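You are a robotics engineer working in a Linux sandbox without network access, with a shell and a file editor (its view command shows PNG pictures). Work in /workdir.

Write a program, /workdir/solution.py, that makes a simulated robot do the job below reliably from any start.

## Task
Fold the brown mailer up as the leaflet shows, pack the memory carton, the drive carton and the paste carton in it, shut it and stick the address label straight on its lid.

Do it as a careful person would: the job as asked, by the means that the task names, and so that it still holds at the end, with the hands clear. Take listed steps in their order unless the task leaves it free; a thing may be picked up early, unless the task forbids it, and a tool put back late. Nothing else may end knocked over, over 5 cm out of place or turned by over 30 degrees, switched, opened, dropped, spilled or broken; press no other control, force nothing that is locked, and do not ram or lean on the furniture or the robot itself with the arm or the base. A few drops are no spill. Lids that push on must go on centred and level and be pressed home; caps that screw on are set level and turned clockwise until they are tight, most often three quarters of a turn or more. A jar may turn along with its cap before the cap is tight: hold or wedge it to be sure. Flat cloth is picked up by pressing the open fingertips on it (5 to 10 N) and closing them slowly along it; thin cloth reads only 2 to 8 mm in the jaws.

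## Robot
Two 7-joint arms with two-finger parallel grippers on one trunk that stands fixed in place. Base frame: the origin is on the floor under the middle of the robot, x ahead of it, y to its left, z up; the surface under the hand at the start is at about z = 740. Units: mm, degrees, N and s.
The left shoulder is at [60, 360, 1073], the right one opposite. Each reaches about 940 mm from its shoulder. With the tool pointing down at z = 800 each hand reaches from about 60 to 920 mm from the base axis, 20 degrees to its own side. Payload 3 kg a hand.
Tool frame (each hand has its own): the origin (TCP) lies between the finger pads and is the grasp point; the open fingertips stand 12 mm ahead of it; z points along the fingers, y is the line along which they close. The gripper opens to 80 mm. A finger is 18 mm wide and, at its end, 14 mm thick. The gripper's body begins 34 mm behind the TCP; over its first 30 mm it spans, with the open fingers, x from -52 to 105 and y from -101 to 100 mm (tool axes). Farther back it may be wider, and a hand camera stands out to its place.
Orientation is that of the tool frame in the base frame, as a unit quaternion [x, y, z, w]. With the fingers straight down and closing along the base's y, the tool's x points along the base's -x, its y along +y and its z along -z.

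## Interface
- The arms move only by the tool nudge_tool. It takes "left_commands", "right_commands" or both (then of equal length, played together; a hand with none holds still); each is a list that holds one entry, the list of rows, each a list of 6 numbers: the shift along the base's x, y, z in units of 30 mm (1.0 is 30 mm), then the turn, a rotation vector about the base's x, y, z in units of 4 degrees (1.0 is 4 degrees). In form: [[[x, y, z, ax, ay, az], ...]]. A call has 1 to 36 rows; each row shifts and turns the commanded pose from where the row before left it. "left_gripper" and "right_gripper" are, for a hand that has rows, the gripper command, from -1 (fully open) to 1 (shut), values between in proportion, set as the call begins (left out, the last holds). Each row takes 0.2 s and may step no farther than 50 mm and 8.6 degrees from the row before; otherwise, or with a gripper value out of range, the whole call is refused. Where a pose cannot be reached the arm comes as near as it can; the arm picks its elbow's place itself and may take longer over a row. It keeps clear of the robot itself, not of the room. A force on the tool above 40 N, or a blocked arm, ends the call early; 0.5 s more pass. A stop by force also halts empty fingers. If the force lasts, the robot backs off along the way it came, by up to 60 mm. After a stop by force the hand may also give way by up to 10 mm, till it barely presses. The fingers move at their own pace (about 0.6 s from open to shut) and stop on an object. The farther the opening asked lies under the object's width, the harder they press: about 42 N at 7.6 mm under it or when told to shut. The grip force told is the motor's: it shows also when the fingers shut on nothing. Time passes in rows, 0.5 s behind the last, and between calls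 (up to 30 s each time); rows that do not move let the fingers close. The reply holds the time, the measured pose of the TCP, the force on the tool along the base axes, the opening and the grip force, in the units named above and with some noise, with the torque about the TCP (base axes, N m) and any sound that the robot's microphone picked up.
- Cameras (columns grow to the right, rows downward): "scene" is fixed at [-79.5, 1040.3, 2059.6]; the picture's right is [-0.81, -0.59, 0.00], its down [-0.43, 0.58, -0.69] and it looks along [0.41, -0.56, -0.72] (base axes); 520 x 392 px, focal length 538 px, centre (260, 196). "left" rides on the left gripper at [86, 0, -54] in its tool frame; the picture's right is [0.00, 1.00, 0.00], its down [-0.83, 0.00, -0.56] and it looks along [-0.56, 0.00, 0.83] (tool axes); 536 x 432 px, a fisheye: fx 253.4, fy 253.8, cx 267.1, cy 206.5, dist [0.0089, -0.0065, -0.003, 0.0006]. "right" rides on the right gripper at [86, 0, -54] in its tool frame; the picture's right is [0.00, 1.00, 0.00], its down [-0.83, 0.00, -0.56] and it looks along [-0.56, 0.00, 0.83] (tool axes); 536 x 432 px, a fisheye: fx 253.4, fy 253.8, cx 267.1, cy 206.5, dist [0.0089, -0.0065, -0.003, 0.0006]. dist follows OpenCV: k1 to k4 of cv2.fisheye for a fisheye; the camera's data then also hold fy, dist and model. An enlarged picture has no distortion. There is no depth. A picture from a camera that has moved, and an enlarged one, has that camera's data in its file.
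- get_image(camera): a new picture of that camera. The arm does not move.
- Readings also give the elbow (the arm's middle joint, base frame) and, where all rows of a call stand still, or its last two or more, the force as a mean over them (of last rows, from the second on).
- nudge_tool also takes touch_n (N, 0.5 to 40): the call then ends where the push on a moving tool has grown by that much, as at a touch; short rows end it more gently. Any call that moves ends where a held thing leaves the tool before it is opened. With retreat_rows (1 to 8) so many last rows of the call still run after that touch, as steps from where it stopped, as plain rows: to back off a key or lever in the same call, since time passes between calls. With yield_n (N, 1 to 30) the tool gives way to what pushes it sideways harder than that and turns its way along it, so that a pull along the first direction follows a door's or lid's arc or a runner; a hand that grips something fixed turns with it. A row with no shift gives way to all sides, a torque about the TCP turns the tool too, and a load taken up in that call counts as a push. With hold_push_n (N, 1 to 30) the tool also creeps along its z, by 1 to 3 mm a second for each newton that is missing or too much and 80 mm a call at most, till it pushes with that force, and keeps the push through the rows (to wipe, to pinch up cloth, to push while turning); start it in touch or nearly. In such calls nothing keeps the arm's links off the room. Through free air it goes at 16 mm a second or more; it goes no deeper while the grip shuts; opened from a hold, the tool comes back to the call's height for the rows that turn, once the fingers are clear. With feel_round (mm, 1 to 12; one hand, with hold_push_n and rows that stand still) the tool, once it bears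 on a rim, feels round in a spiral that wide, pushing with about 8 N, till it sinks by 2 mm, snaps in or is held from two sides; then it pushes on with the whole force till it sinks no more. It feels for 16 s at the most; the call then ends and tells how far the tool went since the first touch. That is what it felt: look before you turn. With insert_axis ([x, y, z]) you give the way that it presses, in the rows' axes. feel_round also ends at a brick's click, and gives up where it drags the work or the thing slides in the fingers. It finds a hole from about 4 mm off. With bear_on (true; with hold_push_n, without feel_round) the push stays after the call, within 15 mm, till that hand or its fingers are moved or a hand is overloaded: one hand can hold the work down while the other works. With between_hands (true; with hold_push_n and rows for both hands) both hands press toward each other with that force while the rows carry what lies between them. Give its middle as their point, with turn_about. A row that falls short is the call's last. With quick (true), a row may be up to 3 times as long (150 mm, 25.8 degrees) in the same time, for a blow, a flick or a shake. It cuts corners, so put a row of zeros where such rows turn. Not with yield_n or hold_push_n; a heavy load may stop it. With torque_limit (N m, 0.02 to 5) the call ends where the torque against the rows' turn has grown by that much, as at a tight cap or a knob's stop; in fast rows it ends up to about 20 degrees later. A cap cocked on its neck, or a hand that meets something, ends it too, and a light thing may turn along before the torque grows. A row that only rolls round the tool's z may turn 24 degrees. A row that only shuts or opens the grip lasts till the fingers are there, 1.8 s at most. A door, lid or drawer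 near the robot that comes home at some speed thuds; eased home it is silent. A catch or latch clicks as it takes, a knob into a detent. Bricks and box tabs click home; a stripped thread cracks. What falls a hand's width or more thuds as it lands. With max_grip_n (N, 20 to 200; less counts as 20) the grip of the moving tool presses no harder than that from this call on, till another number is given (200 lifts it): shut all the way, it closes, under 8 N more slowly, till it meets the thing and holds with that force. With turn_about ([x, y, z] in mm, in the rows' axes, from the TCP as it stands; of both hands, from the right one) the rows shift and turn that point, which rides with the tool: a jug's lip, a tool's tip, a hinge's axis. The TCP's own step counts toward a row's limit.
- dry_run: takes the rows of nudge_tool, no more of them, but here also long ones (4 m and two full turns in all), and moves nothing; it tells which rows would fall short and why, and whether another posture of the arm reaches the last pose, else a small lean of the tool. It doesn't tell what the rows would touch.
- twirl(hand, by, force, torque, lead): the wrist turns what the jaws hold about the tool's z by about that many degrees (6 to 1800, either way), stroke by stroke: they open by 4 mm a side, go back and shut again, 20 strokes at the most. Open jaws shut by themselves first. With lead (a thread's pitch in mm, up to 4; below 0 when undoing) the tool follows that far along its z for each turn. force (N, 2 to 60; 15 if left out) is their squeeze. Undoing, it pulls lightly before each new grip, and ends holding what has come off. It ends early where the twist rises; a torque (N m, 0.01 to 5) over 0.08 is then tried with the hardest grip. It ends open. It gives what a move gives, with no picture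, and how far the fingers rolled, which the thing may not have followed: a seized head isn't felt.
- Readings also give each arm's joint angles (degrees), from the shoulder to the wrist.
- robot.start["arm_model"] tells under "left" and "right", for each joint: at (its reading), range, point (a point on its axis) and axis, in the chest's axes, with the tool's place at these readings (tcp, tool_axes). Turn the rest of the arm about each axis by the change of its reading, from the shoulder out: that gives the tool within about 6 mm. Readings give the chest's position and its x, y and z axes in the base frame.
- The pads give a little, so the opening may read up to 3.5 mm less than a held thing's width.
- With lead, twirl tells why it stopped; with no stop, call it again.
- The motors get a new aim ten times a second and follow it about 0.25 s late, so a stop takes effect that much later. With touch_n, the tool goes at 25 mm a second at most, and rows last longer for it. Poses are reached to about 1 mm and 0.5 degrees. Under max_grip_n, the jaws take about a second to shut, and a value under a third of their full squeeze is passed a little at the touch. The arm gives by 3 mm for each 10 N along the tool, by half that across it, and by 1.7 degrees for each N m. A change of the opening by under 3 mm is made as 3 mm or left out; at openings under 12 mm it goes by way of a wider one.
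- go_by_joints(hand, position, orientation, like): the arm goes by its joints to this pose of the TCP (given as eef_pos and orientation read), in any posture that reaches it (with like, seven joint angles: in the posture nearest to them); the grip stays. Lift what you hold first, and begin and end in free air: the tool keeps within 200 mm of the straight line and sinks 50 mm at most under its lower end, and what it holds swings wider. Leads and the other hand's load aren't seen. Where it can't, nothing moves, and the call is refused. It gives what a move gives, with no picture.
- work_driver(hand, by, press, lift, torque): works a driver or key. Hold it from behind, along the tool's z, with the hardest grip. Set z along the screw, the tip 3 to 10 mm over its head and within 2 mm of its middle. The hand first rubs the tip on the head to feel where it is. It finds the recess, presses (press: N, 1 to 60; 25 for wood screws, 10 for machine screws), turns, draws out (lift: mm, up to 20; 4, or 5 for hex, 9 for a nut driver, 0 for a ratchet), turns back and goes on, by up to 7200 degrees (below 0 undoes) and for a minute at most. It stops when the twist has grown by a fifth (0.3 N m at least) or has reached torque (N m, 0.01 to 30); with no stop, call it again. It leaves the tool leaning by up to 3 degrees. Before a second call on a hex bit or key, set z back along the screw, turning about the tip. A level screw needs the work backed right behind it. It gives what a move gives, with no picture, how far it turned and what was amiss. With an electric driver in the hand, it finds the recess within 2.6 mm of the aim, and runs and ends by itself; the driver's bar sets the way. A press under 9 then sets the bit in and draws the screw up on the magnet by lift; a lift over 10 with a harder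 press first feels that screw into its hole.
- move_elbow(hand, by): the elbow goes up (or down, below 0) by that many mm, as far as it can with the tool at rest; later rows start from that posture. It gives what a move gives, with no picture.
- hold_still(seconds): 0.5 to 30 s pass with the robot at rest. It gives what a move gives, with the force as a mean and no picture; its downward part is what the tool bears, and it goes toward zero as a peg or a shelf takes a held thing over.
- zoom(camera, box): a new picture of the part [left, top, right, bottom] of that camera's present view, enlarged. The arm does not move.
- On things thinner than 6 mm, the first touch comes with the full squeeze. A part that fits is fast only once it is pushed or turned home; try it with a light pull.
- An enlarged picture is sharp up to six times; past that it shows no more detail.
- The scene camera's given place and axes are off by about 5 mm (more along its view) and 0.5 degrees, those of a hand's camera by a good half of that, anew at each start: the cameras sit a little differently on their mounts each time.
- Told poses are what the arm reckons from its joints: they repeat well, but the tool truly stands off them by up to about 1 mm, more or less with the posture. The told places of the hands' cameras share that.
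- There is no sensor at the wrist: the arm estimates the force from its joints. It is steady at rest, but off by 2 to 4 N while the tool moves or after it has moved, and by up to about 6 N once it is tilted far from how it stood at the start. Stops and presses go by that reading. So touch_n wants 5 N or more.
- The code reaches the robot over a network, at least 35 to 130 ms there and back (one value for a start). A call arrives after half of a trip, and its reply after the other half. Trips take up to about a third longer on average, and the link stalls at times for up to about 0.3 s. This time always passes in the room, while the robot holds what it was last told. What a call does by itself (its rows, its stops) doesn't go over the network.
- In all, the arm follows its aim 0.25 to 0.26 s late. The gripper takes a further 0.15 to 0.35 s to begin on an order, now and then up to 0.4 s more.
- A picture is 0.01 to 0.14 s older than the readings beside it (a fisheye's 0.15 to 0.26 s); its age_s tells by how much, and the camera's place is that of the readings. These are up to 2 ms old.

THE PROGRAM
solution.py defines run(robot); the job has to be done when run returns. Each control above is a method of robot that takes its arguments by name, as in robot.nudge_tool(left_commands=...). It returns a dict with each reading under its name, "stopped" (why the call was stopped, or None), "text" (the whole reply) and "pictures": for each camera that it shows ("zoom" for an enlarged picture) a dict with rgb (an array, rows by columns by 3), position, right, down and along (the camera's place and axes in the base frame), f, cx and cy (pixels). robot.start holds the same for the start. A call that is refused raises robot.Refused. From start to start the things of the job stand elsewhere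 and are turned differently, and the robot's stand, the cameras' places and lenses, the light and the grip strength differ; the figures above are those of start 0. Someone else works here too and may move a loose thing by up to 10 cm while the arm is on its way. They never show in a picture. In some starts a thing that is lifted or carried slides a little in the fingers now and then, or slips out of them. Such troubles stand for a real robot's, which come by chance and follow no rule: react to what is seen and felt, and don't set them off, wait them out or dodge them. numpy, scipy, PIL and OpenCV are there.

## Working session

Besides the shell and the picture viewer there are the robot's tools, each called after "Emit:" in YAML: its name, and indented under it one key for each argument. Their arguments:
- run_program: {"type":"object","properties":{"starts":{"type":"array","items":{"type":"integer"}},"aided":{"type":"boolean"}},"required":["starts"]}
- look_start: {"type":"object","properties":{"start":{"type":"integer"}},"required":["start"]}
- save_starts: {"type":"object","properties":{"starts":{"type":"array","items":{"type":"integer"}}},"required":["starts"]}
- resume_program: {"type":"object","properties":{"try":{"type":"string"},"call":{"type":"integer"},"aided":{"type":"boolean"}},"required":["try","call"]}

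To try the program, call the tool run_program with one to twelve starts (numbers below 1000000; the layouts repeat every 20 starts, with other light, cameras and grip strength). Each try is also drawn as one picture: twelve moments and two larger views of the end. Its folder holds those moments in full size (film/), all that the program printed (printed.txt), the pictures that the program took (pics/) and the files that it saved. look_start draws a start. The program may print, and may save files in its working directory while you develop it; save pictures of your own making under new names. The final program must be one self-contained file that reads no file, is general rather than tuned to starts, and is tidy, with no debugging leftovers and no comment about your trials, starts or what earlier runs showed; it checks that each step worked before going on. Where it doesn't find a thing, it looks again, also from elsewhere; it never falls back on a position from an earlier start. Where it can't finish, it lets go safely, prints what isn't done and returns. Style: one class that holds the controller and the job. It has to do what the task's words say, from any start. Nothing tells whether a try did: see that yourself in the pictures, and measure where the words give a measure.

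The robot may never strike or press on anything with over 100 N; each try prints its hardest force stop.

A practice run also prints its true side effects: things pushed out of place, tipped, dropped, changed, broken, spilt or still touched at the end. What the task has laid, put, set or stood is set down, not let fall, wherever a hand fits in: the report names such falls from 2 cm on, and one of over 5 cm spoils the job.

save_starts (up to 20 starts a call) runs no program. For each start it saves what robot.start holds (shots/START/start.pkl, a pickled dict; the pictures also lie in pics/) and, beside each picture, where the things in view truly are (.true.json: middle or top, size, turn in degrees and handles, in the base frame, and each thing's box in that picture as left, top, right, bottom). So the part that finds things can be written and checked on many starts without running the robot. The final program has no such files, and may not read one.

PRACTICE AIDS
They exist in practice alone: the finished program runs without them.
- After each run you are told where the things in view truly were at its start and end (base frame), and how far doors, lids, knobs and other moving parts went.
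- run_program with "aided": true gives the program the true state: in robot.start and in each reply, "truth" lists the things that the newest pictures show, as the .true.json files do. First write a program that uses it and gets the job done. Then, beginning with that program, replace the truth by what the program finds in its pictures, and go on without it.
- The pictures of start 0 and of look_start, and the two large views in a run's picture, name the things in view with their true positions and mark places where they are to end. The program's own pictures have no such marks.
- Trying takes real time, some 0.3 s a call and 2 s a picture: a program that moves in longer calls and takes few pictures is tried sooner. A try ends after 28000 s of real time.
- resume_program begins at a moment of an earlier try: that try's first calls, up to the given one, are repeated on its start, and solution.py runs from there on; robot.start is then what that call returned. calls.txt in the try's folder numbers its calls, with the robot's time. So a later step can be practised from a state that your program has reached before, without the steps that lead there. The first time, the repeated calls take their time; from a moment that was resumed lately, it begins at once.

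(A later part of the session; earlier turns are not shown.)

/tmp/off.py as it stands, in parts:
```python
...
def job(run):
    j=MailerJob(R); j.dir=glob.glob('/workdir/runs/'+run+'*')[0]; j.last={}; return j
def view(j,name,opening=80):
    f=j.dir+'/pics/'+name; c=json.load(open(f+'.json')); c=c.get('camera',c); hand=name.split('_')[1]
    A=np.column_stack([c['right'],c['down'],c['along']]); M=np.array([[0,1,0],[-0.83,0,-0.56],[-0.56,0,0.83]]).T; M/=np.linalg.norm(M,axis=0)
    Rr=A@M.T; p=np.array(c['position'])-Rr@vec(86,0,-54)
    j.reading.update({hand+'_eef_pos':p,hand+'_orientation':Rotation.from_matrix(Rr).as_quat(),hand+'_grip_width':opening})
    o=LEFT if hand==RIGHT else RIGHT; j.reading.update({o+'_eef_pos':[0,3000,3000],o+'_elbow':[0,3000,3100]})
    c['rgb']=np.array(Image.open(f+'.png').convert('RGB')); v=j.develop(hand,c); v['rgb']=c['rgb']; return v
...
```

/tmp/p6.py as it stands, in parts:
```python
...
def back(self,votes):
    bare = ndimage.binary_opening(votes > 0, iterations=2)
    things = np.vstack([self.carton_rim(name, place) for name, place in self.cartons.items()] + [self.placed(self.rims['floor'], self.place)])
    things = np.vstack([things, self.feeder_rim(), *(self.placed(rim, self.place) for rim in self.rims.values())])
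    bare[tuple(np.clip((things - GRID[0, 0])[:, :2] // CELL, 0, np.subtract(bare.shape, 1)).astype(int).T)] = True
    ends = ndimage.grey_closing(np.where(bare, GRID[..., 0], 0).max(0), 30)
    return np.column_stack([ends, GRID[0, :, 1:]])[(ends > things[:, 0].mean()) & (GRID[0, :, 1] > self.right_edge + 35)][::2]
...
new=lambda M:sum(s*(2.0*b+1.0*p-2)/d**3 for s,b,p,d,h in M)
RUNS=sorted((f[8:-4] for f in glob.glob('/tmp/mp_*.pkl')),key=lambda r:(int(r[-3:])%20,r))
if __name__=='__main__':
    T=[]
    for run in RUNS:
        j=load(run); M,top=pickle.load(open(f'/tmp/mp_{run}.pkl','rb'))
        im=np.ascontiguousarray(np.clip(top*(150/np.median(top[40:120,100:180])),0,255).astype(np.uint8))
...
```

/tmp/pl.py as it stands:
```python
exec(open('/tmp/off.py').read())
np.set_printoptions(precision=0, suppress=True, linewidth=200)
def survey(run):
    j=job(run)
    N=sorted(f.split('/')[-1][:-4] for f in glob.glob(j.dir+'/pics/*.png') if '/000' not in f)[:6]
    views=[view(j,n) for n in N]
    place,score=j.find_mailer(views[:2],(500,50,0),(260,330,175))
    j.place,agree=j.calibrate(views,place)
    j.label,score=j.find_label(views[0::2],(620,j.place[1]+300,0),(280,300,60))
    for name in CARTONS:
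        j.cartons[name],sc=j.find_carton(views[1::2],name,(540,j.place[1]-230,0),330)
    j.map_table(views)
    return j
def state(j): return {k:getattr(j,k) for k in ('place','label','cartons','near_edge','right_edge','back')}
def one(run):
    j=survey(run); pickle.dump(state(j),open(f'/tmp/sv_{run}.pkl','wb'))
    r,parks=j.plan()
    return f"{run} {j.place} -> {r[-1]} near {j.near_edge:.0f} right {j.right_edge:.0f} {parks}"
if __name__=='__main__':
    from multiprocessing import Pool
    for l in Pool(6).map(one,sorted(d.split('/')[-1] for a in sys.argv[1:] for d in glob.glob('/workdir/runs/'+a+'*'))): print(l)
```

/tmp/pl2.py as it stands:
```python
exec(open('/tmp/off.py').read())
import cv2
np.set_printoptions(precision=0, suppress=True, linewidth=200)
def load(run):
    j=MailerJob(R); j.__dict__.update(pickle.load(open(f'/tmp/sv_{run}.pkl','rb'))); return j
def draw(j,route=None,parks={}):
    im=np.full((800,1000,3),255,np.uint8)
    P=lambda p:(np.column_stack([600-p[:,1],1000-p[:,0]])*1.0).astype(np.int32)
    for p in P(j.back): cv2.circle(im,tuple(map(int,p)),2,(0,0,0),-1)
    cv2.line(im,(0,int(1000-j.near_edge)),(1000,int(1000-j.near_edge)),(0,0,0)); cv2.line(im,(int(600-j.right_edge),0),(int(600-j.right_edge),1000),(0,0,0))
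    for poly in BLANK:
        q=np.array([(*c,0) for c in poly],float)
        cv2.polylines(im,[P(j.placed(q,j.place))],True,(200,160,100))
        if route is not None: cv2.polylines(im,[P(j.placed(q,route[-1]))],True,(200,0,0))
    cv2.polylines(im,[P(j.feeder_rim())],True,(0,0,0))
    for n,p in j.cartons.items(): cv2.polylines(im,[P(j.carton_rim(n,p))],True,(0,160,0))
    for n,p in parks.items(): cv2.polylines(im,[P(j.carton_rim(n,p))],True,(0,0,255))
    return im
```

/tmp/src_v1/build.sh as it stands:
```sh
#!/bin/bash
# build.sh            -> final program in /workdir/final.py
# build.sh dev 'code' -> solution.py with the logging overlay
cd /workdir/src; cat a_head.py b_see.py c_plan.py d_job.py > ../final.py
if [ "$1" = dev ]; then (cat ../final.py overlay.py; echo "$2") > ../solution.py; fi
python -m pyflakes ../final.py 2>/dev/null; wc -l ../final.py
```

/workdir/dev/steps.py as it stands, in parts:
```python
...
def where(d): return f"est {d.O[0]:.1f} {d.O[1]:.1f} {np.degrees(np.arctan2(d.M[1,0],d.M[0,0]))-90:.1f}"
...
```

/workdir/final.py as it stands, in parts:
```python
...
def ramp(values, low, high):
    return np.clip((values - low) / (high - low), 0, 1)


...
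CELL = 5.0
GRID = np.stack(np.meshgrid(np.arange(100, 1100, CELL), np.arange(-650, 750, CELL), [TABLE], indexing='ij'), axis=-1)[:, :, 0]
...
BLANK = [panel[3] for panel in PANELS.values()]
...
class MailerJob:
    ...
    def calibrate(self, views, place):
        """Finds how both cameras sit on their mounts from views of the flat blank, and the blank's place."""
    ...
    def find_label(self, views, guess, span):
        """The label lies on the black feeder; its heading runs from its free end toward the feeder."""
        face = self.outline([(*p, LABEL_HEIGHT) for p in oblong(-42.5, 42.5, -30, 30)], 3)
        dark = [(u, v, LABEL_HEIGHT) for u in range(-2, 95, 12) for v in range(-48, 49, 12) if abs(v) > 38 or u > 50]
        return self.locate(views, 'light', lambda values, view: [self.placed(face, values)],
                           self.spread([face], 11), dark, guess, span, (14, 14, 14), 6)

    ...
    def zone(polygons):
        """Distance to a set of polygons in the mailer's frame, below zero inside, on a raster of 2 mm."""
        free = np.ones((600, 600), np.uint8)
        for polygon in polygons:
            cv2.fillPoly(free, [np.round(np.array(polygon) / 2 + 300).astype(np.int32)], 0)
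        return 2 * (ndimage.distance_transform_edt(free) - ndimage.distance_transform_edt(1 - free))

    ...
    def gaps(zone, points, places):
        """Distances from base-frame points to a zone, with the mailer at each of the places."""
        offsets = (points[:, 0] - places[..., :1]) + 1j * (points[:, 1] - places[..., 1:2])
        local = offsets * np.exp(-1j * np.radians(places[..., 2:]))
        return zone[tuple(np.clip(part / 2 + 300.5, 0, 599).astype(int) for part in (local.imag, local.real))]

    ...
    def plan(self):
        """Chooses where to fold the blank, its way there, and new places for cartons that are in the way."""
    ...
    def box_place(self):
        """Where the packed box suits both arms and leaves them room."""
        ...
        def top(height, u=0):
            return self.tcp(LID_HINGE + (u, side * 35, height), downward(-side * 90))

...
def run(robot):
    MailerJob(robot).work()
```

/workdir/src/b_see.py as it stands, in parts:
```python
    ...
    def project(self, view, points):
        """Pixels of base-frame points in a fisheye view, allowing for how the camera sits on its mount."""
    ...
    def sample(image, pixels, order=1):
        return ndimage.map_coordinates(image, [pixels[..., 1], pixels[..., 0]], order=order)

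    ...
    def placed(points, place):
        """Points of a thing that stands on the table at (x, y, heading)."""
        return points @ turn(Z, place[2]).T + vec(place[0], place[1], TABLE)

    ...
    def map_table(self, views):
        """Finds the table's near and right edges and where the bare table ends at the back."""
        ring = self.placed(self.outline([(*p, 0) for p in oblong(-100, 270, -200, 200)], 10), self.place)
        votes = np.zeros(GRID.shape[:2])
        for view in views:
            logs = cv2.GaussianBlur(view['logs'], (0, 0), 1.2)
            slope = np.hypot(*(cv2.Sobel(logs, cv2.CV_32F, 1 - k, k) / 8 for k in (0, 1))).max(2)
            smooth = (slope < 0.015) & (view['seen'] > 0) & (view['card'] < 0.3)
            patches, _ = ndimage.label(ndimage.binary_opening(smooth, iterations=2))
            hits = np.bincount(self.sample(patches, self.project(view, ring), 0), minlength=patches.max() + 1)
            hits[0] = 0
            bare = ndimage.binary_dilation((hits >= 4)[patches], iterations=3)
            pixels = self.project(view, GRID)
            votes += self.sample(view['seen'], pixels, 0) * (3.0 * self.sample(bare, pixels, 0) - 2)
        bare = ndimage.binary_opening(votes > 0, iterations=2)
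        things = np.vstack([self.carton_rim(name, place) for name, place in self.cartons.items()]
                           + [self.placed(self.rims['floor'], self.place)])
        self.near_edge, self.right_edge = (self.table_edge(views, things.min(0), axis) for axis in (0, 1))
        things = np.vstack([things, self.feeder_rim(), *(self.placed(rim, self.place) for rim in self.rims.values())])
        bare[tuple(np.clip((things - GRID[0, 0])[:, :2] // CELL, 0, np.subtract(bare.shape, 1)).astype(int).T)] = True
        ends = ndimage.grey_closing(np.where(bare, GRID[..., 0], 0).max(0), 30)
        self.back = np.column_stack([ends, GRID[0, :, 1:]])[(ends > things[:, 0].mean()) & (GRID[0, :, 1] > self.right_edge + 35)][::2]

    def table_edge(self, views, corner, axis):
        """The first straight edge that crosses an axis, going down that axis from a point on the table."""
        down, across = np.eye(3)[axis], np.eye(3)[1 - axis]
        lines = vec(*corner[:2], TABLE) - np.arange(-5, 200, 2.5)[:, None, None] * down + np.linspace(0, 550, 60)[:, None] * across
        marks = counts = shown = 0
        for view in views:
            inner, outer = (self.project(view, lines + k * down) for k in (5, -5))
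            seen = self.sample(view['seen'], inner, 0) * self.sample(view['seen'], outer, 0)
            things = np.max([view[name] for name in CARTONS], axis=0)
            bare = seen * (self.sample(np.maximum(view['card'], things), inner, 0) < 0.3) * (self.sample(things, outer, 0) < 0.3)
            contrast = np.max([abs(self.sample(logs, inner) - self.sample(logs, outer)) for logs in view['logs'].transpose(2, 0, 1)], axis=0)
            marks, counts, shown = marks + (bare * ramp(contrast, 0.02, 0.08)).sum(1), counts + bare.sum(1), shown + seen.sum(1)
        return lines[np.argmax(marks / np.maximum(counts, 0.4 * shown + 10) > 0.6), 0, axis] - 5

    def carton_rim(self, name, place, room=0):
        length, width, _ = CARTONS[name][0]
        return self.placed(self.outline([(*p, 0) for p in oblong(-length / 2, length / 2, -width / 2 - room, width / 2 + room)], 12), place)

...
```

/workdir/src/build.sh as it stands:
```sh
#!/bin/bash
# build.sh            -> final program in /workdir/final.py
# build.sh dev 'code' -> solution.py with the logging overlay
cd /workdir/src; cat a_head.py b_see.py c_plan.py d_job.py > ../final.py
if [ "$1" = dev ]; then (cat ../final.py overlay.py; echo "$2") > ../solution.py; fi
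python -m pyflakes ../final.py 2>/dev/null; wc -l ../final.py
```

View /tmp/o.png

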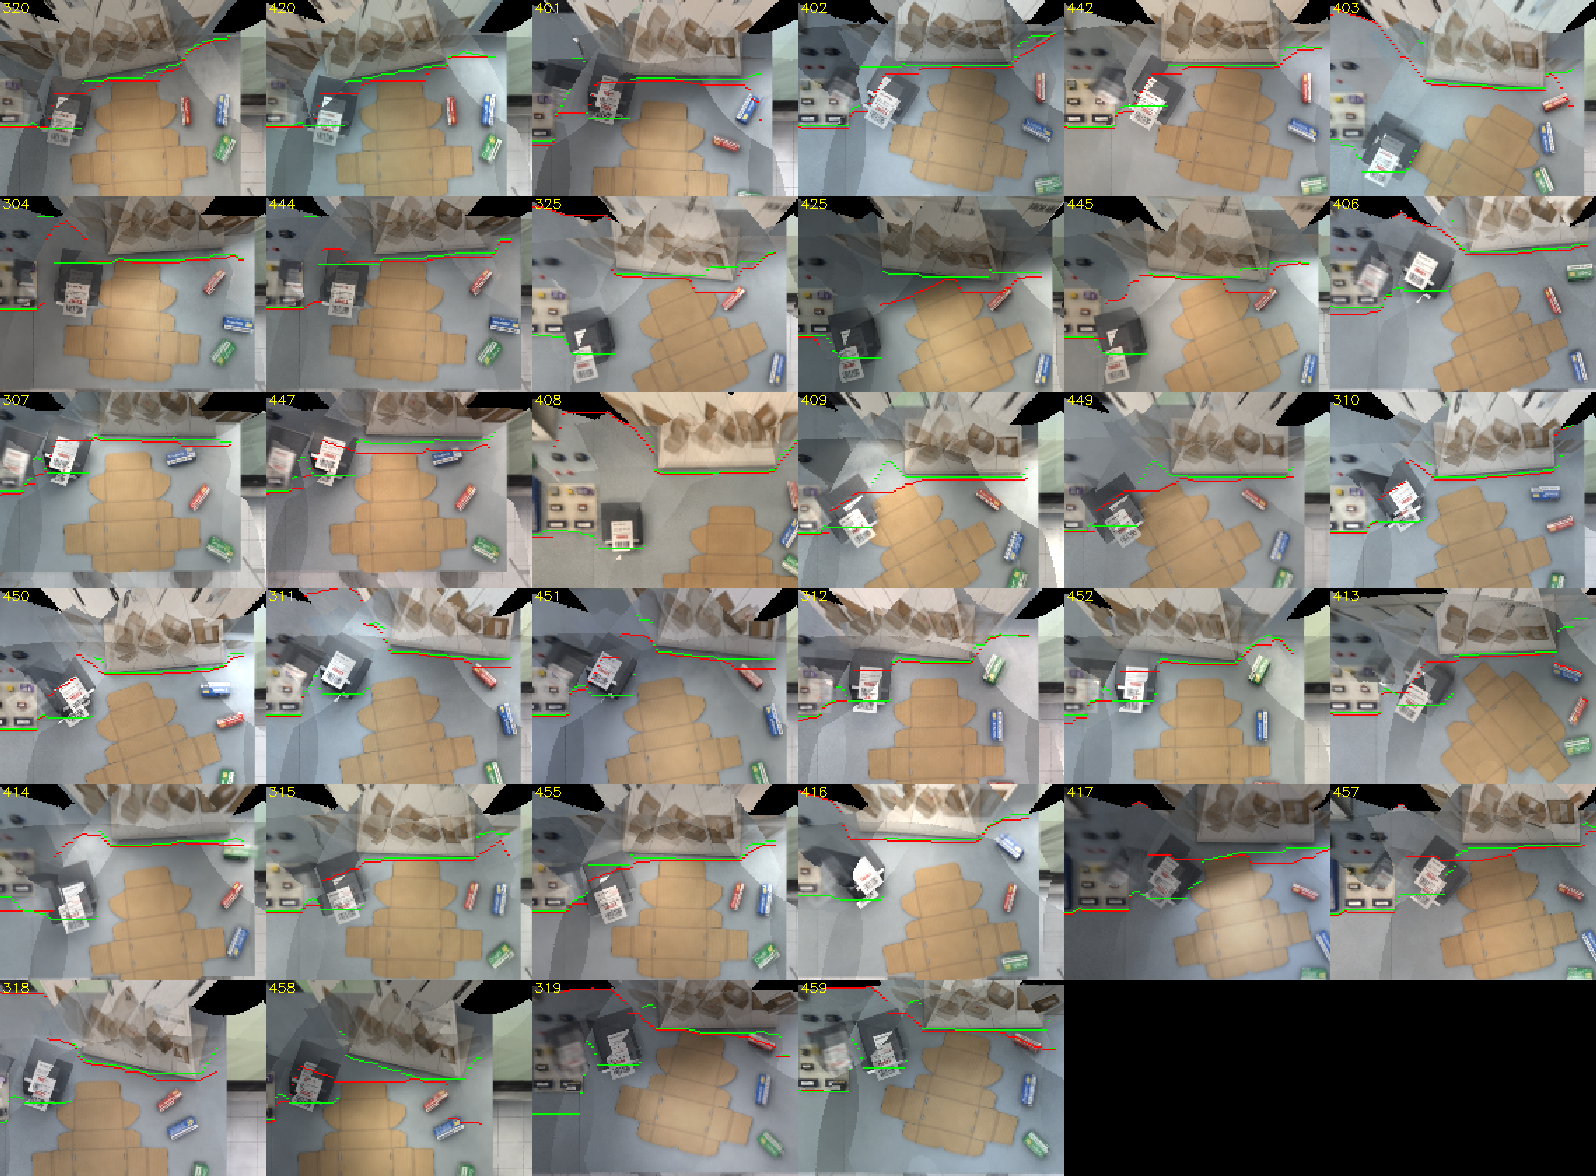

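```bash
cd /workdir; python - <<'EOF'
def sub(path, old, new):
    s = open(path).read()
    assert s.count(old) == 1, (path, old, s.count(old))
    open(path, 'w').write(s.replace(old, new))
s=open('src/b_see.py').read()
a=s.index("            bare = ndimage.binary_dilation((hits >= 4)[patches], iterations=3)")
b=s.index("    def table_edge(")
s=s[:a]+'''            marks = ndimage.grey_dilation(np.where(patches, np.where(hits[patches] >= 4, 1, -1), -2), footprint=ndimage.iterate_structure(ndimage.generate_binary_structure(2, 1), 3))
            pixels = self.project(view, GRID)
            votes += self.sample(view['seen'], pixels, 0) * self.sample(marks, pixels, 0) / np.linalg.norm(GRID - view['at'], axis=2) ** 3
        things = np.vstack([self.carton_rim(name, place) for name, place in self.cartons.items()]
                           + [self.placed(self.rims['floor'], self.place)])
        self.near_edge, self.right_edge = (self.table_edge(views, things.min(0), axis) for axis in (0, 1))
        self.map_back(votes)

    def map_back(self, votes):
        """Finds the first obstacle behind the mailer at each y, other than the feeder and the cartons."""
        bare = ndimage.binary_opening(votes > 0, iterations=2) | (GRID[..., 0] < self.place[0])
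        bare |= self.gaps(self.zone(BLANK), GRID.reshape(-1, 3), self.place).reshape(bare.shape) < 3
        for centre, radius in [(self.placed(45 * X, self.label), 115), *((place, 45) for place in self.cartons.values())]:
            bare |= np.linalg.norm(GRID[..., :2] - centre[:2], axis=2) < radius
        blocked = ndimage.binary_opening(~bare, np.ones((12, 1)))
        ends = ndimage.grey_closing(np.where(blocked, GRID[..., 0], GRID[-1, 0, 0]).min(0) - CELL, 30)
        self.back = np.column_stack([ends, GRID[0, :, 1:]])[GRID[0, :, 1] > self.right_edge + 35][::2]

'''+s[b:]
s=s.replace('''            marks = ndimage.grey_dilation(np.where(patches, np.where(hits[patches] >= 4, 1, -1), -2), footprint=ndimage.iterate_structure(ndimage.generate_binary_structure(2, 1), 3))
''','''            bare, plain = (ndimage.binary_dilation(mask, iterations=3) for mask in ((hits >= 4)[patches], patches > 0))
''').replace('''            votes += self.sample(view['seen'], pixels, 0) * self.sample(marks, pixels, 0) / np.linalg.norm(GRID - view['at'], axis=2) ** 3
''','''            votes += self.sample(view['seen'] * (2 * bare + plain - 2), pixels, 0) / np.linalg.norm(GRID - view['at'], axis=2) ** 3
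''').replace('''        """Finds the table's near and right edges and where the bare table ends at the back."""''','''        """Finds the table's near and right edges, and where it is bare: plain patches that adjoin the blank, seen best from close by."""''')
open('src/b_see.py','w').write(s)
EOF
src/build.sh; cat > /tmp/p8.py <<'EOF'
exec(open('/tmp/p6.py').read().split("if __name__")[0])
def one(run):
    j=load(run); M,top=pickle.load(open(f'/tmp/mp_{run}.pkl','rb')); j.map_back(new(M))
    im=np.ascontiguousarray(np.clip(top*(150/np.median(top[40:120,100:180])),0,255).astype(np.uint8))
    im=cv2.resize(im,None,fx=1.4,fy=1.4)
    P=lambda p:(np.column_stack([p[:,1]+650,p[:,0]-100])/5*1.4).astype(np.int32)
    for p in P(j.back): cv2.circle(im,tuple(map(int,p)),1,(0,255,0),-1)
    r,parks=j.plan()
    for poly in BLANK: cv2.polylines(im,[P(j.placed(np.array([(*c,0) for c in poly],float),r[-1]))],True,(255,0,0))
    for n,p in parks.items(): cv2.polylines(im,[P(j.carton_rim(n,p))],True,(0,0,255))
    im=np.ascontiguousarray(im[::-1,::-1][30:240,42:308]); cv2.putText(im,run[-3:],(2,12),0,0.45,(255,255,0))
    return im, f"{run[-3:]} -> {r[-1]} box {j.box_place()} "+' '.join(f'{n[0]}{p}' for n,p in parks.items())
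if __name__=='__main__':
    from multiprocessing import Pool
    res=Pool(2).map(one,RUNS); T=[r[0] for r in res]
    for r in res: print(r[1])
    while len(T)%6: T.append(T[0]*0)
    Image.fromarray(np.vstack([np.hstack(T[i:i+6]) for i in range(0,len(T),6)])).save('/tmp/o.png')
EOF
time python /tmp/p8.py
```

```text
1675 ../final.py
320 -> [470.  30.   5.] box [500.  10.   5.] m[ 390. -200.  120.] p[ 730. -120.   60.]
420 -> [480.  20.   0.] box [500.  10.   5.] m[ 370. -200.  120.] p[ 760. -160.  120.]
401 -> [450.  60.  -0.] box [500.  10.   5.] p[ 540. -210.   30.]
402 -> [470.  10.  -5.] box [500.  10.   5.] 
442 -> [470.  10.  -5.] box [500.  10.   5.] 
403 -> [430.  -0.   5.] box [490.  10.   5.] m[ 530. -280.    0.] d[ 370. -280.    0.]
304 -> [480.  40.  -0.] box [500.  10.   5.] m[ 430. -260.  150.]
444 -> [480.  40.  -0.] box [500.  10.   5.] m[ 430. -260.  150.]
325 -> [450. -50.   5.] box [500.  10.   5.] d[ 620. -280.    0.] p[ 710. -190.   90.]
425 -> [420. -50.  -0.] box [ 500. -110.    5.] m[ 580. -270.    0.] d[ 690. -280.    0.] p[ 690. -200.    0.]
445 -> [440. -20.   5.] box [500.  10.   5.] d[ 580. -280.    0.] p[ 710. -140.   60.]
406 -> [480.  30.   5.] box [500.  10.   5.] 
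307 -> [500. 150.   0.] box [500.  10.   5.] d[770. -80. 120.]
447 -> [500. 150.  -0.] box [500.  10.   5.] d[770. -80. 120.]
408 -> [410. -70.   5.] box [500. -60.   5.] m[ 670. -240.   60.]
409 -> [440.  40.   0.] box [500.  10.   5.] m[ 340. -190.  120.] d[ 550. -230.    0.] p[ 660. -160.   30.]
449 -> [440.  40.  -0.] box [500.  10.   5.] m[ 340. -190.  120.] d[ 550. -230.    0.] p[ 660. -160.   30.]
310 -> [440.  40.   0.] box [500.   0.   5.] m[ 360. -230.  150.]
450 -> [440.  40.  -0.] box [500.   0.   5.] m[ 360. -230.  150.]
311 -> [490.  40.   0.] box [500.  10.   5.] 
451 -> [490.  40.   0.] box [500.  10.   5.] 
312 -> [480.  70.  -0.] box [500.  10.   5.] d[ 620. -140.    0.]
452 -> [460.  80.  -5.] box [500.  10.   5.] d[ 580. -150.    0.]
413 -> [480. -30.  -5.] box [500.  10.   5.] m[ 380. -290.  150.]
414 -> [480. -30.  -0.] box [500. -20.   5.] d[ 390. -250.   90.]
315 -> [470.  20.  -0.] box [500.   0.   5.] m[ 390. -250.  120.] p[ 750. -260.  150.]
455 -> [470.  30.   0.] box [500.   0.   5.] m[ 400. -250.  120.] p[ 520. -260.   30.]
416 -> [480.  50.   5.] box [500.  10.   5.] 
417 -> [440. -30.   5.] box [500. -10.   5.] 
457 -> [440. -30.   5.] box [500. -10.   5.] 
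318 -> [410.  70.  -5.] box [490.  10.   0.] m[ 530. -170.    0.] d[ 300. -150.   90.] p[ 630. -160.   90.]
458 -> [400. 100.  -5.] box [470.  10.   0.] m[ 450. -180.    0.] d[ 560. -130.    0.] p[ 300. -120.   90.]
319 -> [480.  70.  -5.] box [500.  10.   5.] 
459 -> [490.  70.   5.] box [500.  10.   5.] 
real	1m23.694s
user	1m58.176s
sys	0m29.080s
```

View /tmp/o.png

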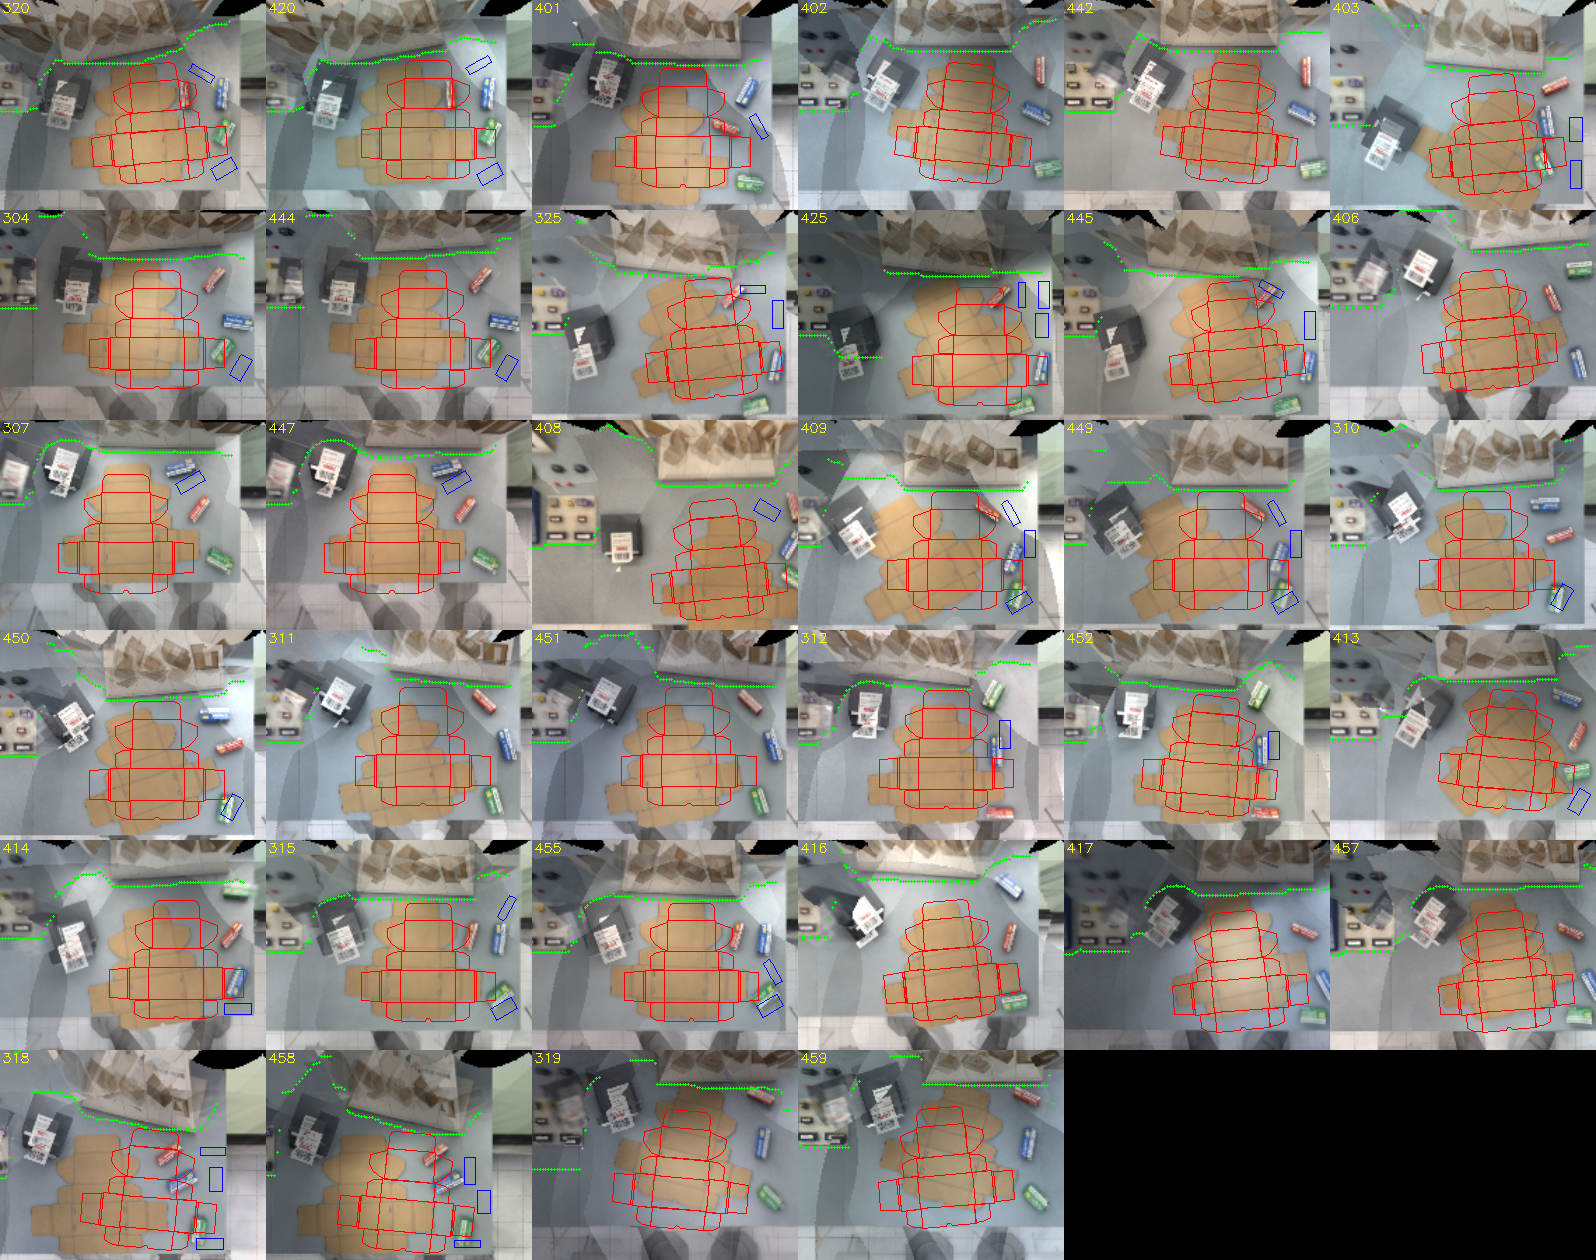

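```bash
cd /workdir; python - <<'EOF'
import pickle,glob,numpy as np
np.set_printoptions(precision=0,suppress=True)
for r in ('097_start325','099_start425','102_start445'):
    s=pickle.load(open(f'/tmp/sv_{r}.pkl','rb')); print(r,s['label'])
EOF
head -16 runs/099_start425/calls.txt | tr '\n' ';'; ls runs/099_start425/pics | grep png | head -14 | tr '\n' ' '; python - <<'EOF'
from PIL import Image
import glob
N=sorted(f for f in glob.glob('/workdir/runs/099_start425/pics/*.png') if '/000' not in f)[:6:2]
o=Image.new('RGB',(1608,432))
for i,f in enumerate(N): o.paste(Image.open(f).convert('RGB'),(i*536,0))
o.save('/tmp/o.png')
EOF
```

```text
097_start325 [503. 360.  15.]
099_start425 [582. 218.  14.]
102_start445 [501. 360.  15.]
1 1.5 s nudge_tool;2 2.6 s hold_still;3 2.6 s get_image;4 3.8 s hold_still;5 3.8 s get_image;6 8.6 s nudge_tool;7 9.6 s hold_still;8 9.7 s get_image;9 10.8 s hold_still;10 10.9 s get_image;11 12.9 s nudge_tool;12 13.9 s hold_still;13 14.0 s get_image;14 15.2 s hold_still;15 15.2 s get_image;16 18.3 s hold_still;000_left.png 000_right.png 000_scene.png 003_left.png 005_right.png 009_left.png 011_right.png 015_left.png 017_right.png 019_left.png 024_left.png 034_right.png 
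```

View /tmp/o.png

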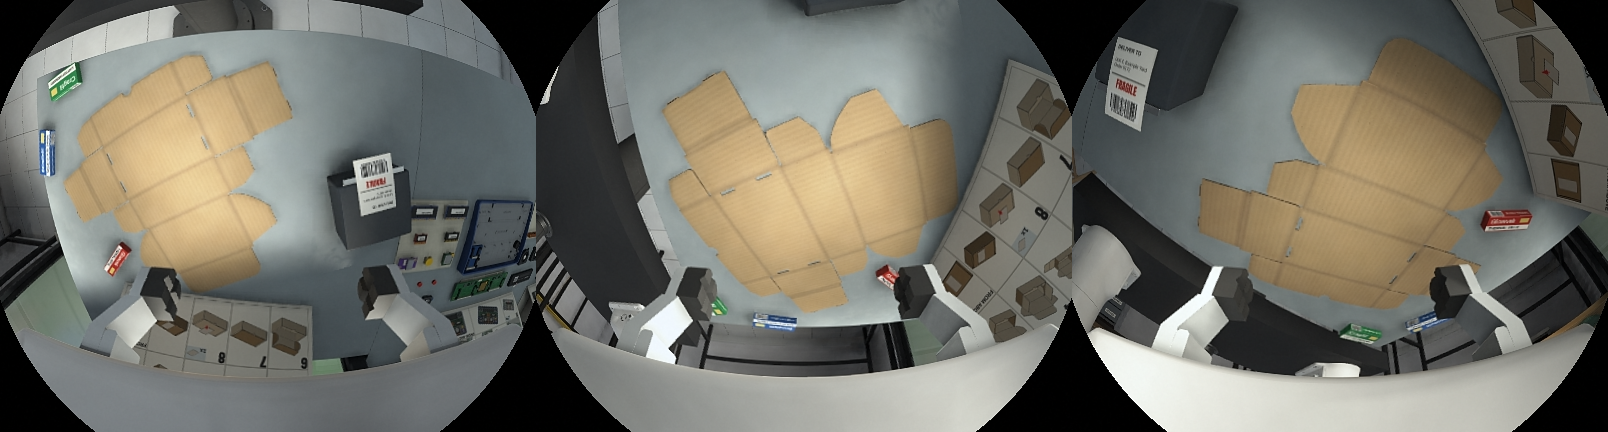

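```bash
cd /workdir; cat > /tmp/p9.py <<'EOF'
exec(open('/tmp/pl2.py').read())
RUNS=sorted((f[8:-4] for f in glob.glob('/tmp/sv_*.pkl')),key=lambda r:(int(r[-3:])%20,r))
def one(run):
    j=job(run); j.__dict__.update(pickle.load(open(f'/tmp/sv_{run}.pkl','rb')))
    N=sorted(f.split('/')[-1][:-4] for f in glob.glob(j.dir+'/pics/*.png') if '/000' not in f)
    views=[view(j,n) for n in N[:6]]; j.calibrate(views,j.place); out=[run[-3:]]
    V=views[0::2]
    p,s=j.find_label(V,(620,j.place[1]+300,0),(280,300,60)); out.append(f'{p} {s:.2f}')
    for v in V:
        g=v['logs'].mean(2); w=v['round']
        m=cv2.GaussianBlur(g*w,(0,0),30)/np.maximum(cv2.GaussianBlur(w,(0,0),30),1e-3)
        v['light']=ramp(np.exp(g-m),0.55,1.55)
    p,s=j.find_label(V,(620,j.place[1]+300,0),(280,300,60)); out.append(f'{p} {s:.2f}')
    if '425' in run:
        V=[view(j,n) for n in N[6:8]]; p,s=j.find_label(V,(582,218,14),(320,320,175)); out.append(f'seek {p} {s:.2f}')
    return ' | '.join(out)
if __name__=='__main__':
    from multiprocessing import Pool
    for l in Pool(2).map(one,RUNS): print(l)
EOF
time python /tmp/p9.py
```

```text
320 | [609. 362. -12.] 0.75 | [608. 362. -12.] 0.66
420 | [609. 364. -12.] 0.77 | [609. 363. -13.] 0.68
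401 | [647. 339. -15.] 0.81 | [647. 338. -15.] 0.75
402 | [669. 285. -31.] 0.65 | [669. 284. -30.] 0.67
442 | [668. 284. -30.] 0.78 | [668. 284. -31.] 0.70
403 | [485. 379. -27.] 0.76 | [485. 379. -28.] 0.64
304 | [687. 332.  -7.] 0.83 | [688. 331.  -7.] 0.76
444 | [688. 331.  -7.] 0.82 | [688. 330.  -8.] 0.69
325 | [503. 360.  15.] 0.79 | [502. 359.  14.] 0.73
425 | [582. 218.  14.] 0.19 | [501. 361.  14.] 0.77 | seek [501. 361.  15.] 0.74
445 | [501. 360.  15.] 0.77 | [501. 360.  15.] 0.71
406 | [719. 269. -29.] 0.82 | [718. 269. -29.] 0.67
307 | [766. 372. -17.] 0.75 | [766. 372. -17.] 0.71
447 | [766. 372. -17.] 0.74 | [766. 372. -18.] 0.63
408 | [511. 261.   2.] 0.76 | [512. 261.   1.] 0.72
409 | [578. 375.  35.] 0.69 | [577. 375.  35.] 0.74
449 | [580. 375.  35.] 0.75 | [580. 375.  35.] 0.71
310 | [617. 323.  34.] 0.80 | [617. 323.  34.] 0.71
450 | [616. 322.  34.] 0.80 | [616. 323.  34.] 0.83
311 | [686. 342. -29.] 0.75 | [686. 341. -29.] 0.73
451 | [685. 341. -29.] 0.83 | [685. 340. -29.] 0.74
312 | [651. 346.  -5.] 0.77 | [651. 345.  -5.] 0.76
452 | [650. 346.  -5.] 0.73 | [650. 346.  -5.] 0.64
413 | [673. 258. -31.] 0.66 | [673. 258. -31.] 0.60
414 | [600. 313.  17.] 0.66 | [600. 313.  18.] 0.63
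315 | [634. 308.  19.] 0.70 | [634. 308.  20.] 0.66
455 | [635. 308.  20.] 0.70 | [635. 308.  20.] 0.64
416 | [670. 343.  36.] 0.72 | [387.  77.  29.] 0.16
417 | [679. 229. -37.] 0.64 | [679. 229. -37.] 0.63
457 | [676. 229. -35.] 0.77 | [675. 228. -37.] 0.67
318 | [631. 455. -20.] 0.72 | [631. 455. -20.] 0.63
458 | [631. 455. -20.] 0.69 | [631. 455. -20.] 0.69
319 | [758. 285.  18.] 0.74 | [758. 284.  18.] 0.77
459 | [759. 286.  18.] 0.81 | [759. 285.  18.] 0.73
real	1m2.379s
user	1m40.931s
sys	0m11.574s
```

```bash
cd /workdir; for r in 096_start218 082_start178 076_start158; do echo $r; grep -E '\*\*|PLAN' runs/$r/log.txt | cut -c1-170 | head -14; done; cat runs/097_start318/printed.txt; awk '{print $1,$2,$4}' runs/102_start458/calls.txt | sed -n '440,536p' | tr '\n' ';' | cut -c1-1500
```

```text
096_start218
[28] t59 ** JUMP address label [11. -3. 37.]
[29] t60 ** JUMP address label [-14.   5.  70.]
[30] t63 ** SHORT ltest/logged left hand out of reach, approached as far as the arm can: ro
[30] t63 ** FAIL label the left arm falls short
[32] t66 ** STOP logged row 4 (left hand): the force on the tool passed its limit at 40 
[37] t74 ** UNSEEN [0.17, 0.17, 0.46, 0.46]
[44] t82 ** UNSEEN [0.17, 0.17, 0.45, 0.45]
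[45] t85 ** JUMP address label [-30. -12. -17.]
[46] t86 ** JUMP address label [-53.  17.  58.]
[49] t90 ** JUMP address label [ 52. 142.  13.]
[50] t92 ** JUMP address label [-6. 33.  4.]
082_start178
[17] t24 PLAN [387.4 242.2   2. ] -> [410. 100.  -5.] {'memory': array([ 460., -180.,    0.]), 'drive': array([ 570., -130.,    0.]), 'paste': array([ 310., -150.,  120.]
[332] t530 ** STOP push row 4 (right hand): the force on the tool passed its limit at 40
[481] t750 ** PLACE [ 7.8 -0.7  3.5]
[567] t890 ** JUMP address label [13. -5.  7.]
[568] t893 ** JUMP address label [ 6. -1. 35.]
[569] t894 ** JUMP address label [-13.   4.  69.]
076_start158
[17] t25 PLAN [387.2 241.6   1.9] -> [400.  90.  -5.] {'memory': array([ 290., -130.,   90.]), 'drive': array([ 530., -140.,  120.]), 'paste': array([ 620., -110.,   60.]
[31] t63 ** STOP set_down row 3 (right hand): the arm was blocked (arm near the robot's bo
[31] t63 ** FAIL move the memory carton aside stopped in row 3 (right hand): the arm was blocked (arm near the robot's body); the commanded pose is now the measured one
[160] t262 ** STOP take_front row 2 (left hand): the arm was blocked (arm near the robot's bod
[160] t262 ** FAIL fold the right front ear stopped in row 2 (left hand): the arm was blocked (arm near the robot's body); the commanded pose is now the measured one
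[337] t554 SEAT l w30.2 z38.8 F25 90.3/88.2/92.2 tip 91.7,2.4 BW84 **
[349] t575 ** PLACE [11.8  3.8  2. ]
[393] t662 SEAT r w12.2 z39.2 F15 90.4/82.1/97.8 tip 91.1,3.1 BW87 **
[401] t673 ** PLACE [ 8.3 -0.5 -5.4]
[458] t753 ** JUMP drive carton [  0.  -1. -16.]
[507] t824 ** PLACE [ 6.3 -4.2  2.7]
[528] t860 ** PLACE [-1.4  6.6 -0.1]
[551] t902 ** JUMP brown mailer [30.  0. -1.]
[555] t908 ** JUMP brown mailer [-14. -28.   0.]
The mailer is folded, packed, shut and labelled.
440 716.8 nudge_tool;441 722.0 go_by_joints;442 724.2 nudge_tool;443 725.8 nudge_tool;444 727.4 nudge_tool;445 728.2 nudge_tool;446 730.7 nudge_tool;447 732.3 nudge_tool;448 735.1 nudge_tool;449 736.8 nudge_tool;450 738.8 nudge_tool;451 740.8 nudge_tool;452 747.0 go_by_joints;453 750.1 nudge_tool;454 751.2 hold_still;455 751.4 get_image;456 753.2 nudge_tool;457 754.3 nudge_tool;458 755.5 nudge_tool;459 756.7 nudge_tool;460 758.5 nudge_tool;461 762.0 nudge_tool;462 763.2 nudge_tool;463 764.2 nudge_tool;464 766.3 nudge_tool;465 768.7 nudge_tool;466 771.0 nudge_tool;467 772.6 hold_still;468 774.0 nudge_tool;469 775.5 nudge_tool;470 777.5 nudge_tool;471 779.0 nudge_tool;472 780.4 nudge_tool;473 784.4 nudge_tool;474 788.6 hold_still;475 790.5 nudge_tool;476 792.5 nudge_tool;477 793.5 nudge_tool;478 796.2 nudge_tool;479 798.0 nudge_tool;480 799.0 nudge_tool;481 800.7 nudge_tool;482 802.2 nudge_tool;483 803.6 nudge_tool;484 808.1 go_by_joints;485 810.5 nudge_tool;486 811.6 hold_still;487 811.7 get_image;488 814.1 nudge_tool;489 815.5 go_by_joints;490 820.3 nudge_tool;491 822.1 nudge_tool;492 823.4 nudge_tool;493 825.0 nudge_tool;494 826.5 nudge_tool;495 829.1 nudge_tool;496 832.3 go_by_joints;497 834.6 nudge_tool;498 835.7 hold_still;499 835.8 get_image;500 838.0 nudge_tool;501 839.4 go_by_joints;502 844.2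 nudge_tool;503 846.1 nudge_tool;504 847.3 nudge_tool;505 849.0 nudge_tool;506 850.4 nudge_tool;507 853.0 nudge_tool;508 856.2 go_by_joints;509 859.2 nudge_tool;510 860.3 hold_stil
```

```bash
cd /workdir; python - <<'EOF'
s=open('src/b_see.py').read()
s=s.replace('''        """Finds the table's near and right edges, and where it is bare: plain patches that adjoin the blank, seen best from close by."""''','''        """Finds the table's edges and where it is bare. Plain patches beside the blank are bare; near views count most."""''')
open('src/b_see.py','w').write(s)
EOF
src/build.sh; cp final.py solution.py; cp final.py v4_final.py; diff v3_final.py solution.py; cat > /tmp/p10.py <<'EOF'
exec(open('/tmp/pl.py').read().split("def state")[0])
j=survey('102_start458'); r,p=j.plan(); print(r[-1],p,j.box_place())
EOF
python /tmp/p10.py
```

```text
1675 ../final.py
610c610
<         """Finds the table's near and right edges and where the bare table ends at the back."""
---
>         """Finds the table's edges and where it is bare. Plain patches beside the blank are bare; near views count most."""
620c620
<             bare = ndimage.binary_dilation((hits >= 4)[patches], iterations=3)
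---
>             bare, plain = (ndimage.binary_dilation(mask, iterations=3) for mask in ((hits >= 4)[patches], patches > 0))
622,623c622
<             votes += self.sample(view['seen'], pixels, 0) * (3.0 * self.sample(bare, pixels, 0) - 2)
<         bare = ndimage.binary_opening(votes > 0, iterations=2)
---
>             votes += self.sample(view['seen'] * (2 * bare + plain - 2), pixels, 0) / np.linalg.norm(GRID - view['at'], axis=2) ** 3
627,630c626,636
<         things = np.vstack([things, self.feeder_rim(), *(self.placed(rim, self.place) for rim in self.rims.values())])
<         bare[tuple(np.clip((things - GRID[0, 0])[:, :2] // CELL, 0, np.subtract(bare.shape, 1)).astype(int).T)] = True
<         ends = ndimage.grey_closing(np.where(bare, GRID[..., 0], 0).max(0), 30)
<         self.back = np.column_stack([ends, GRID[0, :, 1:]])[(ends > things[:, 0].mean()) & (GRID[0, :, 1] > self.right_edge + 35)][::2]
---
>         self.map_back(votes)
> 
>     def map_back(self, votes):
>         """Finds the first obstacle behind the mailer at each y, other than the feeder and the cartons."""
>         bare = ndimage.binary_opening(votes > 0, iterations=2) | (GRID[..., 0] < self.place[0])
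>         bare |= self.gaps(self.zone(BLANK), GRID.reshape(-1, 3), self.place).reshape(bare.shape) < 3
>         for centre, radius in [(self.placed(45 * X, self.label), 115), *((place, 45) for place in self.cartons.values())]:
>             bare |= np.linalg.norm(GRID[..., :2] - centre[:2], axis=2) < radius
>         blocked = ndimage.binary_opening(~bare, np.ones((12, 1)))
>         ends = ndimage.grey_closing(np.where(blocked, GRID[..., 0], GRID[-1, 0, 0]).min(0) - CELL, 30)
>         self.back = np.column_stack([ends, GRID[0, :, 1:]])[GRID[0, :, 1] > self.right_edge + 35][::2]
[400. 100.  -5.] {'memory': array([ 450., -180.,    0.]), 'drive': array([ 560., -130.,    0.]), 'paste': array([ 300., -120.,   90.])} [470.  10.   0.]
```

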